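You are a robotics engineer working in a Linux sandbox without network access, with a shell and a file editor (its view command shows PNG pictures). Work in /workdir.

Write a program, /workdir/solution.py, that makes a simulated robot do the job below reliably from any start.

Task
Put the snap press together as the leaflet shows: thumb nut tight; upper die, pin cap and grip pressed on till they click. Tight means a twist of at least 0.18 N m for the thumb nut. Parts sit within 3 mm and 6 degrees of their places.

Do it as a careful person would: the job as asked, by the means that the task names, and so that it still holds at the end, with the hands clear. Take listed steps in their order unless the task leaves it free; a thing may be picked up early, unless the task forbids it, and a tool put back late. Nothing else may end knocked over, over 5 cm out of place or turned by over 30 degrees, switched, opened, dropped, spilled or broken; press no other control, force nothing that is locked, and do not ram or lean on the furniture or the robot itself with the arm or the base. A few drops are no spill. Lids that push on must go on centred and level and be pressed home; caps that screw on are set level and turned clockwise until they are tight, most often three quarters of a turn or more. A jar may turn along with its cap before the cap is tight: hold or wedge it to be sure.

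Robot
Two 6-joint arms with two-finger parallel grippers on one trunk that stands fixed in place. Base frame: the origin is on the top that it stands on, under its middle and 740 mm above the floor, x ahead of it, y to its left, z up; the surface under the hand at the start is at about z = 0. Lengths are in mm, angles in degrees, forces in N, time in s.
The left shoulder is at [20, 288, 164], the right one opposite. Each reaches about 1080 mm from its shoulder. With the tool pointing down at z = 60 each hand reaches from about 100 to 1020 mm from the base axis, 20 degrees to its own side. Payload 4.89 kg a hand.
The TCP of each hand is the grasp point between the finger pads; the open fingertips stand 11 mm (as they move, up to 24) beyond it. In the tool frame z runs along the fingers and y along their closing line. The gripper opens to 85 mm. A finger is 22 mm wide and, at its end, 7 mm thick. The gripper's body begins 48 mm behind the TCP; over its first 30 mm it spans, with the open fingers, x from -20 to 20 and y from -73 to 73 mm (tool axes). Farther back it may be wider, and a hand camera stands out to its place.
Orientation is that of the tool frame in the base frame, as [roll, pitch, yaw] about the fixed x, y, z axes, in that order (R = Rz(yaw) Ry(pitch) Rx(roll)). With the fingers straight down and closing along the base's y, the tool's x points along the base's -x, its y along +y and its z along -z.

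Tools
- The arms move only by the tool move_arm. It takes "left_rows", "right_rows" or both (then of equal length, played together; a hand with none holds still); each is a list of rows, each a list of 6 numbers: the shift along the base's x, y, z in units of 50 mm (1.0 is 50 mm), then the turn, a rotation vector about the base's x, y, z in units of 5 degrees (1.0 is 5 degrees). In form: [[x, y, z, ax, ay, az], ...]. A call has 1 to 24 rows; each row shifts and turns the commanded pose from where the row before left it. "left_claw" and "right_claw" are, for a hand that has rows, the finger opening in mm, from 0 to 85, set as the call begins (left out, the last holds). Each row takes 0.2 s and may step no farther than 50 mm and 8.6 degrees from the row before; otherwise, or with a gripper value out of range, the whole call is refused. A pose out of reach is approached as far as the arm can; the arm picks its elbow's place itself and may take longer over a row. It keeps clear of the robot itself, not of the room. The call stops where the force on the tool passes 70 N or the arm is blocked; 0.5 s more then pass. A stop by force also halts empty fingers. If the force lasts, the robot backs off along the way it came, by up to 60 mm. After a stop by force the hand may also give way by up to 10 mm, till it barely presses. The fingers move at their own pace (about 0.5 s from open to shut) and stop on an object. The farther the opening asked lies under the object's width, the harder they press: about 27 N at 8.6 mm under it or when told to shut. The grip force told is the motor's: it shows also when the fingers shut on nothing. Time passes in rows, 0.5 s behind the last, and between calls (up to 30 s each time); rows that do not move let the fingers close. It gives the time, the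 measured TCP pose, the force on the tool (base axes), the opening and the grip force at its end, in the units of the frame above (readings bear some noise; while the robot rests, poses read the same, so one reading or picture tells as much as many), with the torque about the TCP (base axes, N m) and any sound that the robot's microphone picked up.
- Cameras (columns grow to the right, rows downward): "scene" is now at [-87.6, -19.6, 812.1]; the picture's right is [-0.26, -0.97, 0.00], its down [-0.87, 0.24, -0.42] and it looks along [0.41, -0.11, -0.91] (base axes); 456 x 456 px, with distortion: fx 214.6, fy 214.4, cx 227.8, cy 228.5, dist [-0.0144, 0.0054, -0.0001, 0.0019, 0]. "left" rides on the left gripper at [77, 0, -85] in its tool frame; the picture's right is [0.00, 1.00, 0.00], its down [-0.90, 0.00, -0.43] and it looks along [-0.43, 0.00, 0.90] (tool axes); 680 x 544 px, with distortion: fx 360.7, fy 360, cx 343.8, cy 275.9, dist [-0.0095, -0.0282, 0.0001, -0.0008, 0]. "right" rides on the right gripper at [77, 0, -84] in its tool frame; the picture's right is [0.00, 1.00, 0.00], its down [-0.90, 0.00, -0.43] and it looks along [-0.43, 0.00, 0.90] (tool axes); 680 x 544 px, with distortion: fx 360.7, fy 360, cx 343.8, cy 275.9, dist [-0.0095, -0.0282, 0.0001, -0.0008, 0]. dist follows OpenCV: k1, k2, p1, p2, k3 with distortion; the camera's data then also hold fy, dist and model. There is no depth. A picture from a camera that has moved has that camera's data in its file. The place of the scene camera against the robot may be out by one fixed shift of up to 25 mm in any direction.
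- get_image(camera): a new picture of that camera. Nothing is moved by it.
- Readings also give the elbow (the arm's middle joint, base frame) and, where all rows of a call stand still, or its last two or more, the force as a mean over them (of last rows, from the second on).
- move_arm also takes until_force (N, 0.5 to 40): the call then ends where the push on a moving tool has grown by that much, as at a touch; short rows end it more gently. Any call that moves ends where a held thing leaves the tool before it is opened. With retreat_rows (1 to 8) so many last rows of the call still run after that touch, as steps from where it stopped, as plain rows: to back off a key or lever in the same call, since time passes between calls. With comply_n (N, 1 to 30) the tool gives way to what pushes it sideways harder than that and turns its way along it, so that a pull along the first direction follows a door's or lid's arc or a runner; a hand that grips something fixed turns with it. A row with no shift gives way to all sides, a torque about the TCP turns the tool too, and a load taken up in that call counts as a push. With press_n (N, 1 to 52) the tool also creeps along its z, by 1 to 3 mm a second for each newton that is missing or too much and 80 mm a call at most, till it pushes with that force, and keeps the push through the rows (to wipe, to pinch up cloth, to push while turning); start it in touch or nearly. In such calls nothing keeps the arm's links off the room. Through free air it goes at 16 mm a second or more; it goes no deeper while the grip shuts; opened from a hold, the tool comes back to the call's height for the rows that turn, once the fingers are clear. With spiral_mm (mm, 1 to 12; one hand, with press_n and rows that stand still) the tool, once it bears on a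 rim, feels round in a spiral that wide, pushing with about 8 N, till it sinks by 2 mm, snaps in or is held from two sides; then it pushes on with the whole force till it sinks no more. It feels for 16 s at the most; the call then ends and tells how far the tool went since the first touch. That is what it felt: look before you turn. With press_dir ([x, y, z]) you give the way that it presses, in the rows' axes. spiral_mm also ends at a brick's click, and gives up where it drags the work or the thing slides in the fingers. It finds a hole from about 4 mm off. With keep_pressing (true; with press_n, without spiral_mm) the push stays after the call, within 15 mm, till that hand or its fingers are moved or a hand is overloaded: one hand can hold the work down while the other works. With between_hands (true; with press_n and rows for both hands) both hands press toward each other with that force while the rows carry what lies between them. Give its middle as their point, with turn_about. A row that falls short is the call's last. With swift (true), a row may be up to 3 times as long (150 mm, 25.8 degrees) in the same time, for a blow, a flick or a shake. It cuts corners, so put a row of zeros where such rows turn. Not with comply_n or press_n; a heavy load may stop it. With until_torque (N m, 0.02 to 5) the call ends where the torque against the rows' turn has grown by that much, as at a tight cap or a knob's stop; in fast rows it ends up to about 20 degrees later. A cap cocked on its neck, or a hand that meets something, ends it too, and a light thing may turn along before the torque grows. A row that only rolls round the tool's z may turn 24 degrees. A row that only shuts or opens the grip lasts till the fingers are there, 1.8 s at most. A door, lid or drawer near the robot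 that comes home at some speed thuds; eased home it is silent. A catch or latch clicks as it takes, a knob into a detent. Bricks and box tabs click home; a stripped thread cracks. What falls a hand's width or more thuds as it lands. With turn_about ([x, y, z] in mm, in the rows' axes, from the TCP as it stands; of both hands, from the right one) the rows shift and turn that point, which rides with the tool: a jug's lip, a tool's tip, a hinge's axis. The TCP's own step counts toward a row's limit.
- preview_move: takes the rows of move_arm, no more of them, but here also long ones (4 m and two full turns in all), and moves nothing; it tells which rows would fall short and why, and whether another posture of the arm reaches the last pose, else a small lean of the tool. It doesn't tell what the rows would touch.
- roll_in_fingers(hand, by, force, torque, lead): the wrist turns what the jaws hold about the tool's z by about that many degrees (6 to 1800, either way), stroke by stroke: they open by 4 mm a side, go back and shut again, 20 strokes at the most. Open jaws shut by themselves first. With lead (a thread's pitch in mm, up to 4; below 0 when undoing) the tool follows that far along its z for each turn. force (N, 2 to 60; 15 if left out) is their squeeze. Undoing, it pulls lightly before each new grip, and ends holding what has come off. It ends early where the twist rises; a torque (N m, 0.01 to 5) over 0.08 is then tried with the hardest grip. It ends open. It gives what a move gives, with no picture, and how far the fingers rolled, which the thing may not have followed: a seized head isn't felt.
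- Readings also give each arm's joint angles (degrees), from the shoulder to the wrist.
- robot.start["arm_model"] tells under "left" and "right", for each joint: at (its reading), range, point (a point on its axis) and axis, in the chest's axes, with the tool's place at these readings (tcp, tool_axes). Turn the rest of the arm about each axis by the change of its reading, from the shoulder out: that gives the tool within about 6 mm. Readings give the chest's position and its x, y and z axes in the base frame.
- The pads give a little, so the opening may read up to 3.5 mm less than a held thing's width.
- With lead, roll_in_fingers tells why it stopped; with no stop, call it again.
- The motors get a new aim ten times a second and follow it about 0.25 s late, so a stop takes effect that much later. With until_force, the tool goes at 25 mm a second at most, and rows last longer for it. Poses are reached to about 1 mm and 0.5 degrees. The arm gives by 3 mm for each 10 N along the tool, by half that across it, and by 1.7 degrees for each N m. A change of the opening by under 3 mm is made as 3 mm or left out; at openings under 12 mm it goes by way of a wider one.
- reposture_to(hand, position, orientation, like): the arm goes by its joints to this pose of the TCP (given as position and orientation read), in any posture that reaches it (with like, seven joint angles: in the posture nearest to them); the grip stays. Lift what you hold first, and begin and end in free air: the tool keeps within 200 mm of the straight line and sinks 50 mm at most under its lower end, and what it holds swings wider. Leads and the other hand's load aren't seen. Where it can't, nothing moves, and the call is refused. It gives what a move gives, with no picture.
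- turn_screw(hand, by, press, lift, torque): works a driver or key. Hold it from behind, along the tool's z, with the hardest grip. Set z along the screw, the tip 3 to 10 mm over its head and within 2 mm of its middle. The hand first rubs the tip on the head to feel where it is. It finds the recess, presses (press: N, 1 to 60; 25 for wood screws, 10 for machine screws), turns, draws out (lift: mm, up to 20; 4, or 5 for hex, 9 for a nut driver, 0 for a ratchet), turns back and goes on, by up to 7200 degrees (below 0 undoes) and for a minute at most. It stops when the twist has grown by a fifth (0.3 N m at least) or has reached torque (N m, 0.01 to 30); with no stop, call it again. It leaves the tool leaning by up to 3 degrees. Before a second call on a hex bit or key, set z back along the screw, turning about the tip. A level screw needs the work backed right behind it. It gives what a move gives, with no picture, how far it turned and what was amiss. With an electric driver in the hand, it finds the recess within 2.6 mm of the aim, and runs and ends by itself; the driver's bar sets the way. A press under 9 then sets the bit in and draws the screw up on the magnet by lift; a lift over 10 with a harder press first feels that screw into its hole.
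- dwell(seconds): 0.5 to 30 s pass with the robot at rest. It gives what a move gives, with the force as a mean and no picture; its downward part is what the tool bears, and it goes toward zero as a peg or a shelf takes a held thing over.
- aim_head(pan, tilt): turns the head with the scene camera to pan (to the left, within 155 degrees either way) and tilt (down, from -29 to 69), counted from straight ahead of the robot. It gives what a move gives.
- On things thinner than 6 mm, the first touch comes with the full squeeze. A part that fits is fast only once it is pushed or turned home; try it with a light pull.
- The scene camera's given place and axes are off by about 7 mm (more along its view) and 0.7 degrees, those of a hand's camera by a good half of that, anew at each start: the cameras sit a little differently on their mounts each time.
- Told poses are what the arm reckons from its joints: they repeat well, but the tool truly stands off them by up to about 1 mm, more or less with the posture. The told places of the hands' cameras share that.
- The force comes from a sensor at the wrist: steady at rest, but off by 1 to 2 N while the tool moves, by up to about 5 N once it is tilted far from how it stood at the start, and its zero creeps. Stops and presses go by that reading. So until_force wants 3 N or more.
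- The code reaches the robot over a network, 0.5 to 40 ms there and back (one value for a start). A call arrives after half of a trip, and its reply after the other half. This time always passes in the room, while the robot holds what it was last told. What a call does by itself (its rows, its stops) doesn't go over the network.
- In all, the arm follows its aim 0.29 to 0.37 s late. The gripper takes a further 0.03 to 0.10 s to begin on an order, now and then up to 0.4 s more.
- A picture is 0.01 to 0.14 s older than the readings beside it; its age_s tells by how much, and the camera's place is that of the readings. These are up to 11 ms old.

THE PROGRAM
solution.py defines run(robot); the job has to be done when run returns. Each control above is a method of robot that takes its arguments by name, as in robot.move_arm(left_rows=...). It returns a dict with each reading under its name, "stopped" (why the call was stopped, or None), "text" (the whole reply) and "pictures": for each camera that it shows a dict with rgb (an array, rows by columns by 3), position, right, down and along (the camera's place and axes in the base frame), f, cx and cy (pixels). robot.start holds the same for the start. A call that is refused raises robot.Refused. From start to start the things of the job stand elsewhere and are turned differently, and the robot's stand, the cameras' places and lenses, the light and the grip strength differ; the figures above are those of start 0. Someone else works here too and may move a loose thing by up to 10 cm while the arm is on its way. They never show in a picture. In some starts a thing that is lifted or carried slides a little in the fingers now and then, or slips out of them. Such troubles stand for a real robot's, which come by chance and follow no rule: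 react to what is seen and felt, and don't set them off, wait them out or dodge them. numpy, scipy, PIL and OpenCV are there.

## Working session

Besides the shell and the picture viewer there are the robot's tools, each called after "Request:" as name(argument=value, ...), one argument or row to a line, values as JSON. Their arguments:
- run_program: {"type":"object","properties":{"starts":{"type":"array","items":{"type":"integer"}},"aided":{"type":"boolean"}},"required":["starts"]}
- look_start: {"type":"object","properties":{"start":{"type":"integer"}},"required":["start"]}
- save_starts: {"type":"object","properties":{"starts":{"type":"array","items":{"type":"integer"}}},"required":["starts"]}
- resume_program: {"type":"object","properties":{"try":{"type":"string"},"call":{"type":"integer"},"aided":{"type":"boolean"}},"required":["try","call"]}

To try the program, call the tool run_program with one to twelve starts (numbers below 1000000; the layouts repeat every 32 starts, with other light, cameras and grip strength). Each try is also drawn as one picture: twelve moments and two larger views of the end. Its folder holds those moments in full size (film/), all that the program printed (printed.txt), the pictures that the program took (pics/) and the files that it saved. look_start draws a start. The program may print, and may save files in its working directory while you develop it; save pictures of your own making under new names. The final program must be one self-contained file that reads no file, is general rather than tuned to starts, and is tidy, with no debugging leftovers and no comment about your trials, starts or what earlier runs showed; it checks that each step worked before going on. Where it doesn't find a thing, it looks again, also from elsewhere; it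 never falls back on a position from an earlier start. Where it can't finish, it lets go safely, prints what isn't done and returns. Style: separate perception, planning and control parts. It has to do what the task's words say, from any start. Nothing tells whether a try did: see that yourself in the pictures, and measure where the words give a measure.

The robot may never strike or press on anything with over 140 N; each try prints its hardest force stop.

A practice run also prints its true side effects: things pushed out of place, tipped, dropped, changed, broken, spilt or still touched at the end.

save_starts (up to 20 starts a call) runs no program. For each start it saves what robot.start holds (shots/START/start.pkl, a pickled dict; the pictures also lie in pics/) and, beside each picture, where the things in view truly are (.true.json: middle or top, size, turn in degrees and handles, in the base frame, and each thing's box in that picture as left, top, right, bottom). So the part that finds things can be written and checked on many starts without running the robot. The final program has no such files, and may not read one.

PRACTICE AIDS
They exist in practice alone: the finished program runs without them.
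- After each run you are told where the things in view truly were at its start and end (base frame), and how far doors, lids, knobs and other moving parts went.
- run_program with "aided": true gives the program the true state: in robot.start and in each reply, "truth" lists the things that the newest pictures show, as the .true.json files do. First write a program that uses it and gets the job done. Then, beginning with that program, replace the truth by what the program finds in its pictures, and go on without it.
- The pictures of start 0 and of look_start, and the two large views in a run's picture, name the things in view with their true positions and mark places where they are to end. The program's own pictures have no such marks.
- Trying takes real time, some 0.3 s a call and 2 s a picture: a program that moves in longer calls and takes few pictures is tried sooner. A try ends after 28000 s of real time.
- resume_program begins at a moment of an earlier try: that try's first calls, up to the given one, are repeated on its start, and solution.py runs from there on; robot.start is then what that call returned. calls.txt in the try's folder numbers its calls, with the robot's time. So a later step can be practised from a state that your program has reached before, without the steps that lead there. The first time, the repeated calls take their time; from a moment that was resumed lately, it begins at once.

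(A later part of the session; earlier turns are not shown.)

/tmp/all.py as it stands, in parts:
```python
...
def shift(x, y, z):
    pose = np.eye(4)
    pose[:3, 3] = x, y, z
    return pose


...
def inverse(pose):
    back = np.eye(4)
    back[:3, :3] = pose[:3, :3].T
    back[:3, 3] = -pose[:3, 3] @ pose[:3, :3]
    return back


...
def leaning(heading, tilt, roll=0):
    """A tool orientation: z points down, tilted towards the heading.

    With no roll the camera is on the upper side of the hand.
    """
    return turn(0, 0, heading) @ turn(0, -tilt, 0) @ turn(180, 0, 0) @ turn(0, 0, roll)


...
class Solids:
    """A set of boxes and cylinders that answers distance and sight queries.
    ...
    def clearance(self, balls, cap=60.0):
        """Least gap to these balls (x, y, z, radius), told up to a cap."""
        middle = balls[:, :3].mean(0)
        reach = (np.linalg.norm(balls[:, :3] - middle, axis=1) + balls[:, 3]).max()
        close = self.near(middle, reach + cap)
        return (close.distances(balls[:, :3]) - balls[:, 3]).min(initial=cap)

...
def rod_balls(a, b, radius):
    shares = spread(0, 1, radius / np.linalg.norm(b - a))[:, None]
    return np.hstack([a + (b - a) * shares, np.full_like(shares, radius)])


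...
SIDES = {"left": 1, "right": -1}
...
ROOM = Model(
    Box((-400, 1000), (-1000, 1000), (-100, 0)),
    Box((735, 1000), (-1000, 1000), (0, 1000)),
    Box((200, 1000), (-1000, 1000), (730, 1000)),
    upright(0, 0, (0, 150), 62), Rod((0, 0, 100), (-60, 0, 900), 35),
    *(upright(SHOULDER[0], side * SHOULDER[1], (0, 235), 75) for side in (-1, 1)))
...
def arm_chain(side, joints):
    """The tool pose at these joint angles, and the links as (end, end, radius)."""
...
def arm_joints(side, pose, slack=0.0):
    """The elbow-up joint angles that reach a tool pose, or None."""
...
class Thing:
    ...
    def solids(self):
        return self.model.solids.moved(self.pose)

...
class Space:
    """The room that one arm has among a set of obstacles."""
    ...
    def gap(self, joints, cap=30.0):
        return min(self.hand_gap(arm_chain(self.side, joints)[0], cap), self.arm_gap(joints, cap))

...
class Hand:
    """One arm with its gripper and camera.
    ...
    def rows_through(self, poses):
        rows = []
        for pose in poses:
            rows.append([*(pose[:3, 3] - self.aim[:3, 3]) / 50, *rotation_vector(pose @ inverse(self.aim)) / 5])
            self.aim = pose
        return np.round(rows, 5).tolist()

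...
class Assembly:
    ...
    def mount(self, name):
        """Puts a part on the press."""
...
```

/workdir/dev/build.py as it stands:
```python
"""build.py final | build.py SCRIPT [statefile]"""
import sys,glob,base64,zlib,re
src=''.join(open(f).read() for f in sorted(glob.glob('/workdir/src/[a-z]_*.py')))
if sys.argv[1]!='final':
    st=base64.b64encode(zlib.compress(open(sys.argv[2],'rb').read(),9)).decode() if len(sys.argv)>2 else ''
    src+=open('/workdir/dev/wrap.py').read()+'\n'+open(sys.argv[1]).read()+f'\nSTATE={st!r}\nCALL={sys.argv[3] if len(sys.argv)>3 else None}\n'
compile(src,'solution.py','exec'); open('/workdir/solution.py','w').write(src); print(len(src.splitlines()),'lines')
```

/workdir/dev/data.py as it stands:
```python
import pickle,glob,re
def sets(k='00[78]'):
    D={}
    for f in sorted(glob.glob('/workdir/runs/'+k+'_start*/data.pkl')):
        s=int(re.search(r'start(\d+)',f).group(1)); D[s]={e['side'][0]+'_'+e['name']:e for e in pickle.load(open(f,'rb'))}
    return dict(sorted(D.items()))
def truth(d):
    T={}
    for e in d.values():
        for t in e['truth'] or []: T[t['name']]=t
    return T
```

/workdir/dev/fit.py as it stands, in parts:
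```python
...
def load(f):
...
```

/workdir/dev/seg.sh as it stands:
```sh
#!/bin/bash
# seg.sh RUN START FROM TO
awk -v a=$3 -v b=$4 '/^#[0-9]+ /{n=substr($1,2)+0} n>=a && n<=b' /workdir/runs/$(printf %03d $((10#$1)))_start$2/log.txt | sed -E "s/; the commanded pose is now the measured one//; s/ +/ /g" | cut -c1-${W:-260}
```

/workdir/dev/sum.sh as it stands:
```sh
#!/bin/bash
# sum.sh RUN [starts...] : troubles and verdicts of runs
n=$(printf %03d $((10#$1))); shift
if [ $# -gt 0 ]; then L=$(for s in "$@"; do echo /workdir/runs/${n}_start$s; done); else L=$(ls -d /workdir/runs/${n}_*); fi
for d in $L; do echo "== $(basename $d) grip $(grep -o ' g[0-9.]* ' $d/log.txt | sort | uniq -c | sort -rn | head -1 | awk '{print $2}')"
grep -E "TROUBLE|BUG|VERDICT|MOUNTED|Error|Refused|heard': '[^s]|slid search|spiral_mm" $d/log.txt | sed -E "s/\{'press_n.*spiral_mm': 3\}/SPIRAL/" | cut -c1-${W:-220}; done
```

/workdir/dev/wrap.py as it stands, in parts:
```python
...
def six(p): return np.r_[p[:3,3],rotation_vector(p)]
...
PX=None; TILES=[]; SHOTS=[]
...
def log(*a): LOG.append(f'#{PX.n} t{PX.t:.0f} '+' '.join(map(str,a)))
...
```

```bash
cd /workdir; ls runs/040_start64 | head -40; head -5 runs/040_start64/calls.txt; W=250 dev/sum.sh 40 64 70; cat /tmp/t60.py /tmp/t50.py /tmp/t35.py /tmp/t42.py
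```

```text
calls.txt
film
film.png
log.txt
pics
printed.txt
shots.pkl
solution.py
state118.pkl
state138.pkl
state175.pkl
state190.pkl
state203.pkl
state259.pkl
state273.pkl
state299.pkl
state41.pkl
state459.pkl
state466.pkl
state47.pkl
state487.pkl
state506.pkl
state522.pkl
state531.pkl
state72.pkl
state94.pkl
tiles0.jpg
tiles1.jpg
tiles2.jpg
1 0.8 s move_arm
2 1.6 s move_arm
3 3.5 s move_arm
4 4.2 s move_arm
5 4.2 s get_image
== 040_start64 grip g37.1
#47 t94 TROUBLE edge guide : there is no way to take the edge guide @ ['step', 'mount', 'fetch', 'next_move'] l:[499.2 312.5 400.1] h27 t0 camdn o85.3 F[ 0.  -0.6 -0.4] r:[ 259.  -276.8   94.5] h-60 t40 camup o85.3 F[ 1.   2.6 -2.6]
#109 t271    [move_arm] SPIRAL r:p[ 371.5 -128.6   61.8] F[0.2 0.2 0.5] T[0.07 0.   0.03] o4.0 g33.3 stop=stopped in row 2 (right hand): it sank and bears again, or is held from two sides; the commanded pose is now the measured one {'the right tool w
#152 t343   slid search 2s [-1.57  0.14  2.56 -0.02 -0.46  0.01]
#175 t379 TROUBLE thumb nut : the thumb nut doesn't sit at its place @ ['step', 'mount', '_in', 'inspect'] l:[ 272.2 -118.4  130. ] h-0 t15 camdn o85.3 F[ 0.2  0.3 -0.9] r:[ 348.6 -169.2  139.6] h150 t55 camdn o85.3 F[-1.4 -1.  -0.1]
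#190 t411 TROUBLE thumb nut : the right arm finds no free way @ ['step', 'mount', 'fetch', 'pick', 'travel', 'travel'] l:[499.4 308.9 400.4] h-45 t0 camdn o85.3 F[ 0.9 -0.4 -0.6] r:[ 352.2 -172.3  141.9] h150 t55 camdn o85.3 F[-1.4 -0.6 -0.7]
#203 t438 TROUBLE thumb nut : there is no way to take the thumb nut @ ['step', 'mount', 'fetch', 'next_move', 'next_move'] l:[280.4 -60.4 298.4] h-45 t20 camdn o85.3 F[ 0.8  0.1 -0.2] r:[ 344.9 -198.1   64.5] h150 t40 camup o85.3 F[-1.1 -1.1 -0.2]
#259 t584 TROUBLE thumb nut : there is no way to take the thumb nut @ ['step', 'mount', 'fetch', 'next_move', 'next_move'] l:[ 259.8 -110.7  299. ] h0 t20 camdn o85.3 F[ 0.3  0.2 -0.9] r:[ 268.7 -201.   157.5] h75 t25 camdn o85.3 F[ 0.8 -0.6  1.3]
#273 t636 TROUBLE thumb nut : there is no way to take the thumb nut @ ['step', 'mount', 'fetch', 'next_move', 'next_move'] l:[ 259.2 -110.1  298.8] h-0 t20 camdn o85.3 F[ 0.2  0.4 -0.2] r:[ 266.8 -202.7  158.2] h76 t25 camdn o85.3 F[ 0.9 -0.9  1.2]
#311 t740   slid search 2s [-1.28 -0.03  1.13  0.02 -1.03 -0.  ]
#314 t751    [move_arm] SPIRAL r:p[ 254.1 -111.6   75. ] F[0.4 0.8 0.2] T[-0.11  0.06 -0.01] o27.9 g36.9 stop=stopped in row 2 (right hand): it sank and bears again, or is held from two sides; the commanded pose is now the measured one {'the right to
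#466 t1032 TROUBLE lower die : the left arm finds no free way @ ['step', 'mount', 'fetch', 'pick', 'travel', 'travel'] l:[419.7  62.8 113.7] h-44 t10 camdn o85.3 F[ 0.8 -0.9 -0.5] r:[ 500.2 -552.6  400.3] h90 t0 camup o35.7 F[0.1 0.  0. ]
#531 t1146 TROUBLE guide bushing : the right arm stopped in row 12 (right hand): the force on the tool passed its limit at 74 N (the readings are from after the stop) (hand on the other arm); the commanded pose is now the measured one @ ['step', 'mou
#531 t1146 MOUNTED 3
#532 t1146 VERDICT press [329.0, -121.0, 98.0] -89.0 {'guide': 1.3, 'b nut': 0.4, 'r die': 243.3, 'shing': 31.0, 'pring': 242.0, 'ram': 339.2, 'lever': 282.3, 't pin': 288.3, 'n cap': 380.4, ' grip': 327.0}
== 040_start70 grip g28.3
#130 t245 TROUBLE thumb nut : the left arm finds no free way @ ['step', 'tighten', 'travel', 'park', 'travel'] l:[249.5 -74.2  69.9] h80 t48 camup o36.0 F[-1.2  0.8 -2.3] r:[383.3 -14.7 173.3] h-180 t45 camup o85.0 F[ 1.3 -1.2  0.3]
#146 t282 TROUBLE thumb nut : the right arm finds no free way @ ['step', 'tighten', 'travel', 'travel'] l:[500.4 409.  399.5] h-90 t0 camup o85.0 F[-0.1  0.   0.2] r:[387.2 -15.5 182.7] h-180 t45 camup o85.0 F[ 0.3 -0.4 -0.4]
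#162 t323 TROUBLE thumb nut : the right arm finds no free way @ ['step', 'tighten', 'travel', 'travel'] l:[499.9 409.5 400. ] h-135 t0 camup o85.0 F[-1.  -0.4 -0.7] r:[387.2 -15.5 182.7] h-180 t45 camup o85.0 F[ 0.3 -0.4 -0.4]
#262 t545 TROUBLE thumb nut : the thumb nut has been moved @ ['step', 'mount', 'fetch', 'pick'] l:[400.7 429.   44.8] h170 t60 camup o39.5 F[ 0.2  0.1 -1. ] r:[ 500.2 -449.7  399.3] h45 t0 camdn o85.0 F[0.2 0.3 0.2]
#401 t771 TROUBLE thumb nut : the thumb nut has been moved @ ['step', 'mount', 'fetch', 'pick'] l:[475.7 373.7  78.9] h-141 t33 camdn o38.8 F[ 0.8 -0.3 -0.4] r:[ 322.2 -399.6  105.7] h135 t25 camdn o85.0 F[ 0.5 -0.3  1. ]
#488 t912 TROUBLE thumb nut : there is no way to take the thumb nut @ ['step', 'mount', 'fetch', 'next_move', 'next_move'] l:[476.5 236.4 137.9] h-44 t10 camdn o84.7 F[ 0.  -0.6  0. ] r:[ 499.9 -450.3  400.1] h124 t0 camup o85.0 F[-0.4  0.1 -0.2]
#561 t1080 TROUBLE thumb nut : the thumb nut has been moved @ ['step', 'mount', 'fetch', 'pick'] l:[424.6 372.4  53.1] h-2 t23 camup o38.8 F[-0.3 -0.5 -0.4] r:[361.2 -46.9 251.3] h139 t20 camdn o85.0 F[ 0.2 -0.2  0.2]
#593 t1139 TROUBLE thumb nut : the thumb nut has been moved @ ['step', 'mount', 'fetch', 'pick'] l:[351.4 434.1  55.4] h118 t2 camdn o39.2 F[-0.5 -0.2 -1.1] r:[361.2 -46.9 251.3] h139 t20 camdn o85.0 F[0.3 0.1 0.2]
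#593 t1139 MOUNTED 1
#594 t1139 VERDICT press [330.0, -20.0, 98.0] -90.0 {'guide': 0.0, 'b nut': 5.7, 'r die': 250.3, 'shing': 405.1, 'pring': 281.2, 'ram': 338.2, 'lever': 281.0, 't pin': 285.3, 'n cap': 436.0, ' grip': 340.6}
exec(open('/workdir/dev/lib.py').read())
for st in ('130','146'):
    job,shop=shop_of(f'/workdir/runs/040_start70/state{st}.pkl',(36 if st=='130' else 85,85))
    L,R=shop.hands['left'],shop.hands['right']
    for h in (L,R):
        sp=shop.space(h); j=arm_joints(h.side,h.pose,LIMP)
        print(h.side,six(h.pose),j,'hand gap',sp.hand_gap(h.pose),'arm gap',sp.arm_gap(j),'wayout',(lambda o:o is not None and six(o)[:3])(sp.way_out(h.pose)))
        g=shop.parking(h); print('  park',arm_joints(h.side,g),sp.gap(arm_joints(h.side,g)))
        t=time.time(); print('  route to park',sp.route(h.pose,g),time.time()-t)
    nut=shop.things['thumb nut']; seat=shop.press.pose@PARTS['thumb nut'].seat
    for h in (L,R):
        P=plan_stroke(h.side,seat,shop.lasting_obstacles(h,nut)); print(h.side,len(P),dsc(P[0]),arm_joints(h.side,P[0]))
        sp=shop.space(h,36); o=sp.way_out(P[0]); print('   out',o is not None and (six(o),arm_joints(h.side,o), sp.gap(arm_joints(h.side,o))))
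        if o is not None: t=time.time(); print('   route',shop.space(h,85).route(h.pose,o),time.time()-t, shop.space(h,85).gap(arm_joints(h.side,o)))
exec(open('/tmp/t35.py').read().split("if __name__")[0])
def allplans(run):
    L=open(f'/workdir/runs/{run}/log.txt').read().splitlines(); last=None
    for l in L:
        m=re.match(r'#(\d+) t\d+ == state (survey|.* done)',l)
        if m:
            job,shop=shop_of(f'/workdir/runs/{run}/state{m[1]}.pkl'); n=shop.next_part()
            if n and n in shop.things: plan(job,shop,n)
if __name__=='__main__':
  for r in sys.argv[1:]: allplans(r)
exec(open('/workdir/dev/lib.py').read())
def plan(job,shop,name):
    t=time.time(); th=shop.things[name]; pl=job.place_of(name)
    try:
        side,h,g,goal=job.next_move(th,pl); tip=carry(inverse(h.frame)@g,(0,0,24))
        print(f'{name} {th.centre} ax{th.pose[:3,2]}: {side} w{h.width} to {"seat" if goal is pl else goal.host.name+str(goal.pose[:3,3])} tip r{np.hypot(*tip[:2]):.1f} h{tip[2]:.1f} pick {dsc(th.pose@g)} set {dsc(goal.pose@g)} {time.time()-t:.0f}s',flush=True)
    except Trouble as e: print(name,e,f'{time.time()-t:.0f}s',flush=True)
if __name__=='__main__':
  for f,n in(('038_start0/state47','edge guide'),('038_start4/state46','edge guide'),('038_start1/state40','edge guide'),('038_start7/state275','guide bushing'),('038_start6/state96','thumb nut'),('038_start6/state446','upper die')):
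    plan(*shop_of(f'/workdir/runs/{f}.pkl'),n)
exec(open('/workdir/dev/lib.py').read())
TN={'press':'press frame','small board':'small parts board','leaflet':'press leaflet'}
def stock(run,names=None):
    R=Run(run); st=min(glob.glob(R.dir+'/state*.pkl'),key=lambda f:int(re.findall(r'state(\d+)',f)[0])); n0=int(re.findall(r'state(\d+)',st)[0])
    V=[R.view(n) for n in sorted(R.shots) if n<=n0]; T={}
    for n in sorted(R.shots):
        if n<=n0: T.update(R.truth(n))
    job,shop=shop_of(st); y0=shop.press.pose[1,3]
    known=[t for t in shop.known if t.name in('press','press board','leaflet','small board','lever board') or t.name in HOMES]
    for name in sorted(PARTS,key=lambda n:-MODELS[n].radius):
        if name in HOMES: continue
        t=time.time(); res=search(Thing(name,MODELS[name],SAME),V,known,((150,490),(y0-500,y0+450),(8,44)))
        m,th=res[0]; known.append(th); nxt=[round(x[0],2) for x in varied(res,3,1)[1:]]
        print(run,name,f'{m:.2f}',nxt,'err',th.centre-T[name]['centre'],f"tilt {angle_between(th.pose[:3,2],UP):.0f}/{T[name]['tilt']} {time.time()-t:.0f}s",flush=True)
        if names and name==names: break
if __name__=='__main__':
    for r in sys.argv[2:]: stock(r,sys.argv[1] if sys.argv[1]!='-' else None)
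```

```bash
cd /workdir; cp -r src /tmp/src_bak5; export OMP_NUM_THREADS=1; python3 /tmp/t60.py; W=300 dev/sum.sh 40 76 87 | grep -E "TROUBLE|==" ; W=300 dev/seg.sh 40 64 500 532
```

```text
left [ 249.12  -74.36   70.14 -108.96  -90.53  -48.56] [ 65.68  38.41  81.88  77.82 115.13 -24.98] hand gap 25.650059206015584 arm gap 14.310386093126766 wayout [249.12 -74.36  70.14]
  park [-16.18  -9.25  90.67  81.41  90.   -16.18] 19.999999999999886
  route to park None 0.7828559875488281
right [ 383.08  -15.29  173.09   -0.   -135.     -0.  ] [27.2  25.44 85.03 68.82 71.14 19.98] hand gap 22.56545537280747 arm gap 9.039135175046752 wayout [383.08 -15.29 173.09]
  park [-21.82  -9.11  90.55  81.44  90.   -21.82] 19.529770341516368
  route to park [array([27.2 , 25.44, 85.03, 68.82, 71.14, 19.98]), array([-21.82,  -9.11,  90.55,  81.44,  90.  , -21.82])] 0.046216726303100586
left 16 h42 t25 camdn [ 62.16  17.49 117.18 128.27 114.22 105.38]
   out (array([241.41, -33.05,  99.55, -55.77, 145.88,  12.32]), array([ 64.  ,  14.74, 113.67, 121.2 , 114.  , 107.38]), np.float64(24.746217130573854))
   route None 0.4949064254760742 25.19580562206895
right 20 h63 t35 camdn [ 37.63   9.69 153.5  195.55  75.89 -21.1 ]
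   out False
left [500.   409.75 400.     0.   180.     0.  ] [-16.39  -9.26  90.67  81.41  90.   -16.39] hand gap 30.0 arm gap 20.0 wayout [500.   409.75 400.  ]
  park [-16.39  -9.26  90.67  81.41  90.   -16.39] 20.0
  route to park [array([-16.39,  -9.26,  90.67,  81.41,  90.  , -16.39]), array([-16.39,  -9.26,  90.67,  81.41,  90.  , -16.39])] 0.002454996109008789
right [ 387.11  -14.78  182.55    0.42 -135.2     0.08] [27.17 25.43 83.52 67.42 71.4  19.7 ] hand gap 25.71254407021174 arm gap 30.0 wayout [387.11 -14.78 182.55]
  park [-21.62  -9.13  90.56  81.43  90.   -21.62] 20.000000000000114
  route to park [array([27.17, 25.43, 83.52, 67.42, 71.4 , 19.7 ]), array([-21.62,  -9.13,  90.56,  81.43,  90.  , -21.62])] 0.013820171356201172
left 16 h42 t25 camdn [ 62.02  17.28 117.37 128.28 114.21 105.23]
   out (array([241.94, -31.49, 100.18, -55.78, 145.9 ,  12.35]), array([ 63.86,  14.53, 113.86, 121.2 , 113.99, 107.23]), np.float64(25.530638872251814))
   route [array([-16.39,  -9.26,  90.67,  81.41,  90.  , -16.39]), array([-16.39,  -9.26,  90.67,  81.41,  90.  , -16.39]), array([ 35.61, -26.25, 105.  ,  91.5 ,  60.93,  70.74]), array([ 63.86,  10.4 , 110.27, 113.5 , 113.99, 107.23]), array([ 63.86,  14.53, 113.86, 121.2 , 113.99, 107.23])] 0.615164041519165 25.195805622071585
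right 20 h63 t35 camdn [ 37.8    9.68 153.21 195.26  75.96 -20.95]
   out (array([245.03, -44.83,  96.34, -77.31, 126.54,  24.36]), array([ 35.56,  -3.06, 155.2 , 184.02,  74.77, -22.91]), np.float64(25.534170957196768))
   route None 3.513279914855957 12.427596628556913
== 040_start76 grip g22.1
#47 t121 TROUBLE edge guide : the right arm finds no free way @ ['step', 'mount', 'fetch', 'pick', 'travel', 'travel'] l:[499.5 459.4 399.3] h90 t0 camdn o85.1 F[-0.1  0.3  0.3] r:[ 207.  -163.7   70.6] h-15 t55 camup o85.1 F[ 1.3  0.7 -1.6]
#290 t643 TROUBLE thumb nut : the thumb nut doesn't get tight @ ['step', 'tighten'] l:[255.1  25.2  63.8] h63 t35 camdn o36.0 F[-0.3 -0.2 -1. ] r:[ 500.  -401.1  400.5] h26 t0 camdn o85.1 F[ 0.1 -0.4 -0.2]
#324 t696 TROUBLE thumb nut : the thumb nut didn't come with the fingers @ ['step', 'mount', 'fetch', 'pick'] l:[249.   24.  121.2] h41 t10 camdn o36.4 F[-0.2  0.2 -0.4] r:[ 500.  -401.   400.5] h26 t0 camdn o85.1 F[ 0.1  0.3 -0.7]
== 040_start87 grip g41.6
#428 t849 TROUBLE upper die : there is no way to take the upper die @ ['step', 'mount', 'fetch', 'next_move'] l:[269.6 229.7 102.5] h30 t25 camdn o85.1 F[ 1.  -0.9 -1.5] r:[414.6 -28.1 219.5] h165 t60 camup o85.1 F[ 0.1 -0.8  0.3]
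#440 t888 TROUBLE upper die : there is no way to take the upper die @ ['step', 'mount', 'fetch', 'next_move'] l:[270.2 229.6 101.1] h30 t25 camdn o85.1 F[ 0.9 -1.1 -1.2] r:[414.5 -28.1 219.5] h165 t60 camup o85.1 F[-0.2 -0.6  0.5]
#452 t931 TROUBLE upper die : there is no way to take the upper die @ ['step', 'mount', 'fetch', 'next_move', 'next_move'] l:[269.8 228.6 100.9] h30 t25 camdn o85.1 F[ 1.3 -0.9 -1.1] r:[414.5 -28.1 219.5] h165 t60 camup o85.1 F[-0.2 -1.   0.5]
#630 t1288 TROUBLE press lever : the press lever doesn't go in @ ['step', 'mount', 'insert_lever'] l:[328.6 100.1 222.7] h-90 t60 camup o85.1 F[-0.2 -3.3  1.2] r:[329.1   8.2 234.9] h-75 t2 camup o14.1 F[-0.1  0.4 -2.7]
#659 t1328 TROUBLE press lever : the press lever doesn't go in @ ['step', 'mount', 'insert_lever'] l:[330.  101.3 222.6] h-90 t60 camup o85.1 F[-0.7 -3.5  0.9] r:[328.9   8.2 235. ] h-79 t2 camup o14.1 F[-0.3  0.7 -2.9]
#685 t1385 TROUBLE press lever : the right arm finds no free way @ ['step', 'mount', 'fetch', 'pick', 'travel', 'park', 'travel'] l:[369.8 245.5 137.2] h165 t40 camup o85.1 F[-0.4 -0.1 -1. ] r:[263.7 273.   79.9] h22 t2 camup o22.4 F[0.  0.3 0.2]
#687 t1388 TROUBLE : the right arm finds no free way @ ['review', 'look_round', 'sweep', 'park', 'travel'] l:[369.8 245.5 137.3] h165 t40 camup o85.1 F[-0.6  0.  -1.2] r:[263.7 272.9  79.7] h22 t2 camup o22.4 F[0.  0.2 0.2]
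#699 t1404 TROUBLE press lever : the right arm finds no free way @ ['step', 'mount', 'fetch', 'pick', 'travel', 'park', 'travel'] l:[371.8 245.7 136.3] h165 t40 camup o85.1 F[-0.7  0.1 -1.6] r:[263.7 272.9  79.8] h22 t2 camup o22.4 F[-0.1  0.2  0. ]
#500 t1096 slide left -0.17 F[-0.6 -0.1 5.3] off [-0.02 0.25 -0.17 0.01 0.19 -0.13]
#506 t1100 inspect [0.46, 0.48] off [-0.5 0.32 0.13] lower die c[ 328.91 -156.85 43.61] ax[ 0.01 -0. 1. ] err[-0.09 -0.85 -0.39] tilt 0
#506 t1100 DONE lower die
#506 t1100 == state lower die done
#513 t1110 search 0.76 guide bushing c[331.88 199.76 26.55] ax[-0. -0. 1.] err[ 0.88 -1.24 -0.45] tilt 0 1s
#513 t1110 plan left w30.5 to seat tip r0.0 h29.0 pick h90 t0 camup 1s
#516 t1115 follow 0.59 d[-0.21 0.09 0.27] guide bushing c[331.67 199.85 26.82] ax[-0. 0. 1.] err[ 0.67 -1.15 -0.18] tilt 0
#519 t1118 follow 0.57 d[-0.13 0.2 0.19] guide bushing c[331.53 200.05 27.01] ax[-0. 0. 1.] err[ 0.53 -0.95 0.01] tilt 0
#522 t1122 picked guide bushing opening 30.4 cpu 0s
#522 t1122 == state picked guide bushing
#531 t1146 [move_arm] {'right_claw': 85.0} r:p[313.2 -71.6 250.4] F[-2. 2.2 1.7] T[-0.16 0.06 -0.16] o84.8 g0.1 stop=stopped in row 12 (right hand): the force on the tool passed its limit at 74 N (the readings are from after the stop) (hand on the other arm) {'stops so far': '1, the hardest at 74 N'
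#531 t1146 TROUBLE guide bushing : the right arm stopped in row 12 (right hand): the force on the tool passed its limit at 74 N (the readings are from after the stop) (hand on the other arm) @ ['step', 'mount', 'line_up', 'measure', 'look_at', 'look_from', 'follow', 'play', 'drive'] l:[ 340.7 -159.7
#531 t1146 == state trouble
#531 t1146 MOUNTED 3
#532 t1146 VERDICT press [329.0, -121.0, 98.0] -89.0 {'guide': 1.3, 'b nut': 0.4, 'r die': 243.3, 'shing': 31.0, 'pring': 242.0, 'ram': 339.2, 'lever': 282.3, 't pin': 288.3, 'n cap': 380.4, ' grip': 327.0}
#532 t1146 look_at
 return self.look_from(hand, viewpoints(hand.side, hand.pose, thing, blockers, eyes, distances, tilts), keep_off)
 ~~~~~~~~~~~~~~^^^^^^^^^^^^^^^^^^^^^^^^^^^^^^^^^^^^^^^^^^^^^^^^^^^^^^^^^^^^^^^^^^^^^^^^^^^^^^^^^^^^^^^^^^^
 File "solution.py", line 1885, in look_from
 hand.follow(route, FULL_OPENING)
 ~~~~~~~~~~~^^^^^^^^^^^^^^^^^^^^^
 File "solution.py", line 1753, in follow
 self.play(poses[1:-1] or poses, claw)
 ~~~~~~~~~^^^^^^^^^^^^^^^^^^^^^^^^^^^^
 File "solution.py", line 1686, in play
 return drive({self: poses}, {self: claw}, **options)
 File "solution.py", line 1630, in drive
 raise Trouble(f"the {leader.side} arm {stop}")
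<run_path>.Trouble: the right arm stopped in row 12 (right hand): the force on the tool passed its limit at 74 N (the readings are from after the stop) (hand on the other arm)

#532 t1146 end
```

```bash
cd /workdir; cat > dev/s/x64.py <<'EOF'
def script(job,shop):
    PX.verbose=True
    old=Hand.follow
    def follow(h,postures,claw=None):
        log('route',h.side,*[p for p in postures])
        play=h.play
        def pl(poses,claw=None,**o):
            aim=h.aim; idx=np.unique(np.round(np.linspace(0,len(poses)-1,min(24,len(poses)))).astype(int))
            rows=h.rows_through([poses[i] for i in idx]); h.aim=aim
            r=PX._r.preview_move(**{h.side+'_rows':rows}); log('PREVIEW',len(poses),idx,{k:v for k,v in r.items() if k!='pictures'})
            for k in range(0,len(poses),24):
                play(poses[k:k+24],claw,**o); log('   err',six(inverse(h.aim)@h.pose),h.readings[h.side+'_joint angles'],arm_joints(h.side,h.aim,20)); log(PX.last['text'])
        h.play=pl
        try: old(h,postures,claw)
        finally: del h.play
    Hand.follow=follow
    job.mount('guide bushing')
EOF
python3 dev/build.py dev/s/x64.py runs/040_start64/state522.pkl
```

```text
2655 lines
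```

Request:
resume_program(
  try="040_start64",
  call=522,
  aided=true,
)

```text
start 64: the program ran to its end; ended at 1147 s after 12 calls; force stops 1, the hardest at 70 N; side effects: sp bush is still touched; picture: runs/041_start64/film.png
truly, at the start (base frame, mm): lower die middle [405.0, 77.0, 31.0], turned 91.0 degrees; edge guide middle [302.0, -357.0, 26.0], turned 177.0 degrees; guide bushing middle [332.0, 201.0, 27.0], turned -12.0 degrees; return spring middle [429.0, 17.0, 10.0], turned 0.0 degrees; ram middle [404.0, 167.0, 53.0], turned 91.0 degrees; press lever middle [410.0, -383.0, 40.0], turned -90.0 degrees; pivot pin middle [255.0, -328.0, 34.0], turned 90.0 degrees; thumb nut middle [216.0, 120.0, 8.0], turned 79.0 degrees; upper die middle [285.0, 75.0, 16.0], turned 91.0 degrees; pin cap middle [261.0, -420.0, 15.0], turned -172.0 degrees; lever grip middle [278.0, -503.0, 19.0], turned -7.0 degrees; press leaflet middle [571.0, -357.0, 133.0], turned -91.0 degrees; small neck band middle [500.0, 197.0, 2.0], its own corners [[465.0, 118.0, 1.0], [531.0, 117.0, 1.0], [534.0, 118.0, 2.0], [468.0, 118.0, 3.0]], 56% lying open; small parts board middle [345.0, 121.0, 15.0], turned -89.0 degrees; press frame middle [330.0, -120.0, 98.0], turned -90.0 degrees; lever board middle [335.0, -398.0, 15.0], turned -90.0 degrees
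truly, at the end (base frame, mm): lower die middle [329.0, -156.0, 44.0], turned 52.0 degrees; edge guide middle [323.0, -117.0, 41.0], turned -89.0 degrees; guide bushing middle [335.0, -158.0, 149.0], turned -44.0 degrees; return spring middle [429.0, 17.0, 10.0], turned 0.0 degrees; ram middle [404.0, 167.0, 53.0], turned 91.0 degrees; press lever middle [411.0, -384.0, 40.0], turned -90.0 degrees; pivot pin middle [256.0, -329.0, 34.0], turned 90.0 degrees; thumb nut middle [259.0, -117.0, 42.0], turned -115.0 degrees; upper die middle [285.0, 75.0, 16.0], turned 91.0 degrees; pin cap middle [262.0, -421.0, 15.0], turned -172.0 degrees; lever grip middle [279.0, -503.0, 19.0], turned -8.0 degrees; press frame middle [329.0, -121.0, 98.0], turned -89.0 degrees; lever board middle [336.0, -399.0, 15.0], turned -90.0 degrees; press leaflet middle [571.0, -357.0, 133.0], turned -91.0 degrees; small parts board middle [345.0, 121.0, 15.0], turned -89.0 degrees; small neck band middle [500.0, 197.0, 2.0], its own corners [[465.0, 118.0, 1.0], [531.0, 117.0, 1.0], [534.0, 118.0, 2.0], [468.0, 118.0, 3.0]], 56% lying open
Trouble('the right arm stopped in row 11 (right hand): the force on the tool passed its limit at 70 N (the readings are from after the stop); the commanded pose is now the measured one')
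```

```bash
cd /workdir; cut -c1-900 runs/041_start64/log.txt | grep -vE "^(left|right)_(contact|wrist|opening|grip|elbow)|^chest|^head" | head -120
```

```text
#522 t1122 route left [ 16.24 -11.2  139.97 128.76  89.8   -3.56] [ 16.24 -11.2  139.97 128.76  89.8   -3.56] [52.83 18.03 73.13 91.09 89.99  3.35] [ 52.83  20.35  86.29 106.57  89.99   3.35]
#522 t1122 PREVIEW 14 [ 0  1  2  3  4  5  6  7  8  9 10 11 12 13] {'stopped': None, 'text': 'every row is in reach', 'every row is in reach': '', 'truth': [{'name': 'lower die', 'centre': [329.0, -156.0, 44.0], 'size': [19.0, 19.0, 23.0], 'yaw': 52.0, 'tilt': 0, 'foot_top_z': [32.0, 55.0]}, {'name': 'edge guide', 'centre': [323.0, -117.0, 41.0], 'size': [30.0, 164.0, 21.0], 'yaw': -89.0, 'tilt': 0, 'foot_top_z': [30.0, 51.0]}, {'name': 'guide bushing', 'centre': [332.0, 201.0, 58.0], 'size': [31.0, 29.0, 37.0], 'yaw': -12.0, 'tilt': 1, 'foot_top_z': [39.0, 77.0]}, {'name': 'return spring', 'centre': [429.0, 17.0, 10.0], 'size': [21.0, 20.0, 26.0], 'yaw': 0.0, 'tilt': 90, 'foot_top_z': [-4.0, 25.0]}, {'name': 'ram', 'centre': [404.0, 167.0, 53.0], 'size': [25.0, 25.0, 90.0], 'yaw': 91.0, 'tilt': 180, 'foot_top_z': [8.0, 98.0]}, {'name': 'press lever', 'centre': [411.0, -384.0, 40.0], 'siz
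#523 t1126    [move_arm] {} l:p[ 330.  -157.6  207.8] F[ 0.2 -0.7 -0.7] T[ 0.1   0.04 -0.01] o30.4 g37.0 stop= 
#523 t1126    err [-0.29  0.17  0.32 -0.11  0.23 -0.28] [52.9, 20.5, 0.0, 86.1, 106.3, 90.1, 3.6] [ 52.83  20.35  86.29 106.57  89.99   3.35]
#523 t1126 t: 1126.3
left_position: [330.0, -157.6, 207.8]
left_orientation: [179.9, -0.3, 130.8]
left_joint angles: [52.9, 20.5, 0.0, 86.1, 106.3, 90.1, 3.6]
right_position: [219.8, -158.4, 183.5]
right_orientation: [179.9, 44.7, 179.9]
right_joint angles: [61.6, -24.7, 0.0, 151.9, 152.5, 128.2, 52.8]
left joints allow a turn about the tool's z of: [170.0, -170.0]
#524 t1128    [move_arm] {'until_force': 8.0} l:p[ 330.  -158.   187.5] F[ 0.1 -0.5 -0.6] T[ 0.04  0.02 -0.03] o30.4 g36.9 stop= 
#525 t1128    [move_arm] {} l:p[ 330.  -157.9  187.7] F[ 0.2 -0.4 -0.6] T[ 0.02  0.04 -0.03] o30.4 g36.5 stop= 
#526 t1128 route right [ 61.49 -24.73 151.98 152.56 128.16  52.67] [ 77.48 -25.02 148.93 144.5  147.72  66.05]
#526 t1128 PREVIEW 2 [0 1] {'stopped': None, 'text': "right hand would fall short: row 2 (row 2: the arm would meet the robot's body; short by 9.0 mm and 2.0 degrees; no clear posture reaches the last pose from here; it does with the tool turned by [-8.0, 0.0, -13.0] degrees about the base axes)", 'right hand would fall short': "row 2 (row 2: the arm would meet the robot's body; short by 9.0 mm and 2.0 degrees; no clear posture reaches the last pose from here; it does with the tool turned by [-8.0, 0.0, -13.0] degrees about the base axes)", 'truth': [{'name': 'lower die', 'centre': [329.0, -156.0, 44.0], 'size': [19.0, 19.0, 23.0], 'yaw': 52.0, 'tilt': 0, 'foot_top_z': [32.0, 55.0]}, {'name': 'edge guide', 'centre': [323.0, -117.0, 41.0], 'size': [30.0, 164.0, 21.0], 'yaw': -89.0, 'tilt': 0, 'foot_top_z': [30.0, 51.0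]}, {'name': 'guide bushing', 'centre': [330.0, -157.0, 153.0], 'size': 
#527 t1132    [move_arm] {'right_claw': 85.0} r:p[ 195.3 -158.4  236. ] F[ 0.6  1.7 -0.7] T[-0.11  0.   -0.21] o84.8 g0.1 stop= 
#527 t1132    err [ 5.11 -0.98  8.33  0.27  2.2   0.1 ] [75.3, -25.1, 0.0, 149.4, 145.8, 145.1, 64.3] [ 77.48 -25.02 148.93 144.5  147.72  66.05]
#527 t1132 t: 1132.5
left_position: [330.0, -158.0, 187.8]
left_orientation: [179.9, -0.3, 130.8]
left_joint angles: [52.9, 21.4, 0.0, 87.9, 109.0, 90.1, 3.7]
right_position: [195.3, -158.4, 236.0]
right_orientation: [-179.9, 57.8, 179.8]
right_joint angles: [75.3, -25.1, 0.0, 149.4, 145.8, 145.1, 64.3]
right hand out of reach, approached as far as the arm can: row 2 (row 2: the arm would meet the robot's body; short by 9.0 mm and 2.0 degrees)
right joints allow a turn about the tool's z of: [110.0, -240.0]
#528 t1133    [move_arm] {} r:p[ 195.4 -158.3  236.1] F[ 0.6  1.9 -0.8] T[-0.12 -0.02 -0.24] o84.8 g0.0 stop= 
#529 t1133 route right [ 75.3  -25.08 149.41 145.96 145.14  64.21] [ 87.01 -32.12 109.57  81.74 147.8   84.94] [ -3.09 -44.73 116.36  69.16 126.    50.3 ] [-34.72 -13.47 111.16  44.81  55.95  22.97] [-26.41  -9.27 133.94  75.79  49.49  29.55]
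#529 t1133 PREVIEW 37 [ 0  2  3  5  6  8  9 11 13 14 16 17 19 20 22 23 25 27 28 30 31 33 34 36] {'stopped': None, 'text': "right hand would fall short: row 1, 2, 3, 4, 5, 6 (row 1: the arm would meet the robot's body; short by 10.0 mm and 0.0 degrees; another posture of the arm reaches the last pose)", 'right hand would fall short': "row 1, 2, 3, 4, 5, 6 (row 1: the arm would meet the robot's body; short by 10.0 mm and 0.0 degrees; another posture of the arm reaches the last pose)", 'truth': [{'name': 'lower die', 'centre': [329.0, -156.0, 44.0], 'size': [19.0, 19.0, 23.0], 'yaw': 52.0, 'tilt': 0, 'foot_top_z': [32.0, 55.0]}, {'name': 'edge guide', 'centre': [323.0, -117.0, 41.0], 'size': [30.0, 164.0, 21.0], 'yaw': -89.0, 'tilt': 0, 'foot_top_z': [30.0, 51.0]}, {'name': 'guide bushing', 'centre': [330.0, -157.0, 153.0], 'size': [31.0, 29.0, 37.0], 'yaw': -41.0, 'tilt': 1, 'foot_top_z': 
#530 t1144    [move_arm] {'right_claw': 85.0} r:p[ 191.7 -147.4  258.1] F[ 1.   1.5 -1.8] T[-0.1  -0.08 -0.19] o84.8 g0.1 stop= 
#530 t1144    err [195.78 116.03  63.77 -40.12 -73.32 -41.76] [76.7, -25.9, 0.0, 145.4, 138.9, 145.6, 66.8] [-15.26 -32.71 114.36  59.8   99.06  39.78]
#530 t1144 t: 1144.4
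left_position: [330.0, -157.9, 187.7]
left_orientation: [179.9, -0.3, 130.8]
left_joint angles: [52.9, 21.4, 0.0, 87.9, 109.0, 90.1, 3.6]
right_position: [191.7, -147.4, 258.1]
right_orientation: [-179.9, 57.9, 179.7]
right_joint angles: [76.7, -25.9, 0.0, 145.4, 138.9, 145.6, 66.8]
right hand out of reach, approached as far as the arm can: row 1 (row 1: the arm would meet the robot's body; short by 10.0 mm and 0.0 degrees)
right joints allow a turn about the tool's z of: [110.0, -10.0]
#531 t1147    [move_arm] {'right_claw': 85.0} r:p[315.3 -77.7 253.7] F[ 0.3  2.6 -0.5] T[-0.16  0.03 -0.23] o84.8 g0.0 stop=stopped in row 11 (right hand): the force on the tool passed its limit at 70 N (the readings are from after the stop); the commanded pose is now the measured one {'stops so far': '1, the hardest at 70 N'}
#531 t1147 FULL_OPENING)
    ~~~~~~~~~~~^^^^^^^^^^^^^^^^^^^^^
  File "solution.py", line 2649, in follow
    try: old(h,postures,claw)
         ~~~^^^^^^^^^^^^^^^^^
  File "solution.py", line 1753, in follow
    self.play(poses[1:-1] or poses, claw)
    ~~~~~~~~~^^^^^^^^^^^^^^^^^^^^^^^^^^^^
  File "solution.py", line 2647, in pl
    play(poses[k:k+24],claw,**o); log('   err',six(inverse(h.aim)@h.pose),h.readings[h.side+'_joint angles'],arm_joints(h.side,h.aim,20)); log(PX.last['text'])
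    ~~~~^^^^^^^^^^^^^^^^^^^^^^^^
  File "solution.py", line 1686, in play
    return drive({self: poses}, {self: claw}, **options)
  File "solution.py", line 1630, in drive
    raise Trouble(f"the {leader.side} arm {stop}")
<run_path>.Trouble: the right arm stopped in row 11 (right hand): the force on the tool passed its limit at 70 N (the readings are from after the stop); the commanded pose is now the measured one

#531 t1147 end
```

```bash
cd /workdir; cat > dev/s/prev.py <<'EOF'
def script(job,shop):
    rng=np.random.default_rng(1); out=[]; t0=time.time()
    for k in range(1500):
        h=shop.hands['right' if k%3 else 'left']; s=SIDES[h.side]
        j0=arm_joints(h.side,h.pose,12)
        while True:
            if k%5:
                P=shift(rng.uniform(100,520),s*rng.uniform(-350,480),rng.uniform(30,420))@leaning(rng.uniform(0,360),rng.uniform(0,100),rng.choice([0,180,rng.uniform(0,360)]))
                j=arm_joints(h.side,P)
            else: j=np.array([rng.uniform(-60,110),rng.uniform(-70,60),rng.uniform(40,160),rng.uniform(-30,240),rng.uniform(14,166),rng.uniform(-170,170)])
            if j is None: continue
            sp=Space(h.side,ROOM.solids,85); g=sp.gap(j,150)
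            body=Solids(ROOM.solids.rows[3:]); L=arm_chain(h.side,j)[1]
            near=body.clearance(np.vstack([rod_balls(*l) for l in L[1:]]),200)
            if g>-25 and (near<130 or g<15 or rng.random()<.3): break
        js=[j0+(j-j0)*u for u in np.linspace(0,1,25)[1:]**.6]
        aim=h.aim; rows=h.rows_through([arm_chain(h.side,q)[0] for q in js]); h.aim=aim
        try: r=PX._r.preview_move(**{h.side+'_rows':rows}); out.append((h.side,np.array(js),r['text']))
        except PX.Refused as e: out.append((h.side,np.array(js),'REFUSED '+str(e)))
        if time.time()-t0>900: break
    pickle.dump(out,open('prev.pkl','wb')); print(len(out),time.time()-t0)
EOF
python3 dev/build.py dev/s/prev.py
```

```text
2659 lines
```

Request:
run_program(
  starts=[64],
)

```text
start 64: the program ran to its end; ended at 27 s after 1500 calls; force stops 0; side effects: none; picture: runs/042_start64/film.png
truly, at the start (base frame, mm): lower die middle [405.0, 77.0, 31.0], turned 91.0 degrees; edge guide middle [302.0, -357.0, 26.0], turned 177.0 degrees; guide bushing middle [332.0, 201.0, 27.0], turned -12.0 degrees; return spring middle [429.0, 17.0, 10.0], turned 0.0 degrees; ram middle [404.0, 167.0, 53.0], turned 91.0 degrees; press lever middle [410.0, -383.0, 40.0], turned -90.0 degrees; pivot pin middle [255.0, -328.0, 34.0], turned 90.0 degrees; thumb nut middle [216.0, 120.0, 8.0], turned 79.0 degrees; upper die middle [285.0, 75.0, 16.0], turned 91.0 degrees; pin cap middle [261.0, -420.0, 15.0], turned -172.0 degrees; lever grip middle [278.0, -503.0, 19.0], turned -7.0 degrees; press leaflet middle [571.0, -357.0, 133.0], turned -91.0 degrees; small neck band middle [500.0, 197.0, 2.0], its own corners [[465.0, 118.0, 1.0], [531.0, 117.0, 1.0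], [534.0, 118.0, 2.0], [468.0, 118.0, 3.0]], 56% lying open; small parts board middle [345.0, 121.0, 15.0], turned -89.0 degrees; press frame middle [330.0, -120.0, 98.0], turned -90.0 degrees; lever board middle [335.0, -398.0, 15.0], turned -90.0 degrees
truly, at the end (base frame, mm): lower die middle [405.0, 77.0, 31.0], turned 91.0 degrees; edge guide middle [302.0, -357.0, 26.0], turned 177.0 degrees; guide bushing middle [332.0, 201.0, 27.0], turned -12.0 degrees; return spring middle [429.0, 17.0, 10.0], turned 0.0 degrees; ram middle [404.0, 167.0, 53.0], turned 91.0 degrees; press lever middle [410.0, -383.0, 40.0], turned -90.0 degrees; pivot pin middle [255.0, -328.0, 34.0], turned 90.0 degrees; thumb nut middle [216.0, 120.0, 8.0], turned 79.0 degrees; upper die middle [285.0, 75.0, 16.0], turned 91.0 degrees; pin cap middle [261.0, -420.0, 15.0], turned -172.0 degrees; lever grip middle [278.0, -503.0, 19.0], turned -7.0 degrees; press leaflet middle [571.0, -357.0, 133.0], turned -91.0 degrees; small neck band middle [500.0, 197.0, 2.0], its own corners [[465.0, 118.0, 1.0], [531.0, 117.0, 1.0], [534.0, 118.0, 2.0], [468.0, 118.0, 3.0]], 56% lying open; small parts board middle [345.0, 121.0, 15.0], turned -89.0 degrees; press frame middle [330.0, -120.0, 98.0], turned -90.0 degrees; lever board middle [335.0, -398.0, 15.0], turned -90.0 degrees
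1500 417.36392283439636
```

```bash
cd /workdir; cat > /tmp/p1.py <<'EOF'
exec(open('/workdir/dev/lib.py').read())
O=pickle.load(open('/workdir/runs/042_start64/prev.pkl','rb'))
c=collections.Counter(re.sub(r'[-\d.]+(, [-\d.]+)*','#',t)[:140] for _,_,t in O)
for k,v in c.most_common(20): print(v,k)
EOF
python3 /tmp/p1.py
```

```text
1008 every row is in reach
157 right hand would fall short: row # (row #: the arm would meet the other arm; short by # mm and # degrees; no clear posture reaches the last 
127 right hand would fall short: row # (row #: the arm would meet the other arm; short by # mm and # degrees; another posture of the arm reaches
64 right hand would fall short: row # (row #: the arm would meet the robot's body; short by # mm and # degrees; no clear posture reaches the la
51 left hand would fall short: row # (row #: the arm would meet the other arm; short by # mm and # degrees; no clear posture reaches the last p
38 left hand would fall short: row # (row #: the arm would meet the robot's body; short by # mm and # degrees; no clear posture reaches the las
25 right hand would fall short: row # (row #: the arm would meet the robot's body; short by # mm and # degrees; another posture of the arm reac
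21 left hand would fall short: row # (row #: the arm would meet the other arm; short by # mm and # degrees; another posture of the arm reaches 
8 left hand would fall short: row # (row #: the arm would meet the robot's body; short by # mm and # degrees; another posture of the arm reach
1 right hand would fall short: row # (row #: joint # at its end (# is at the shoulder); short by # mm and # degrees; no clear posture reaches 
```

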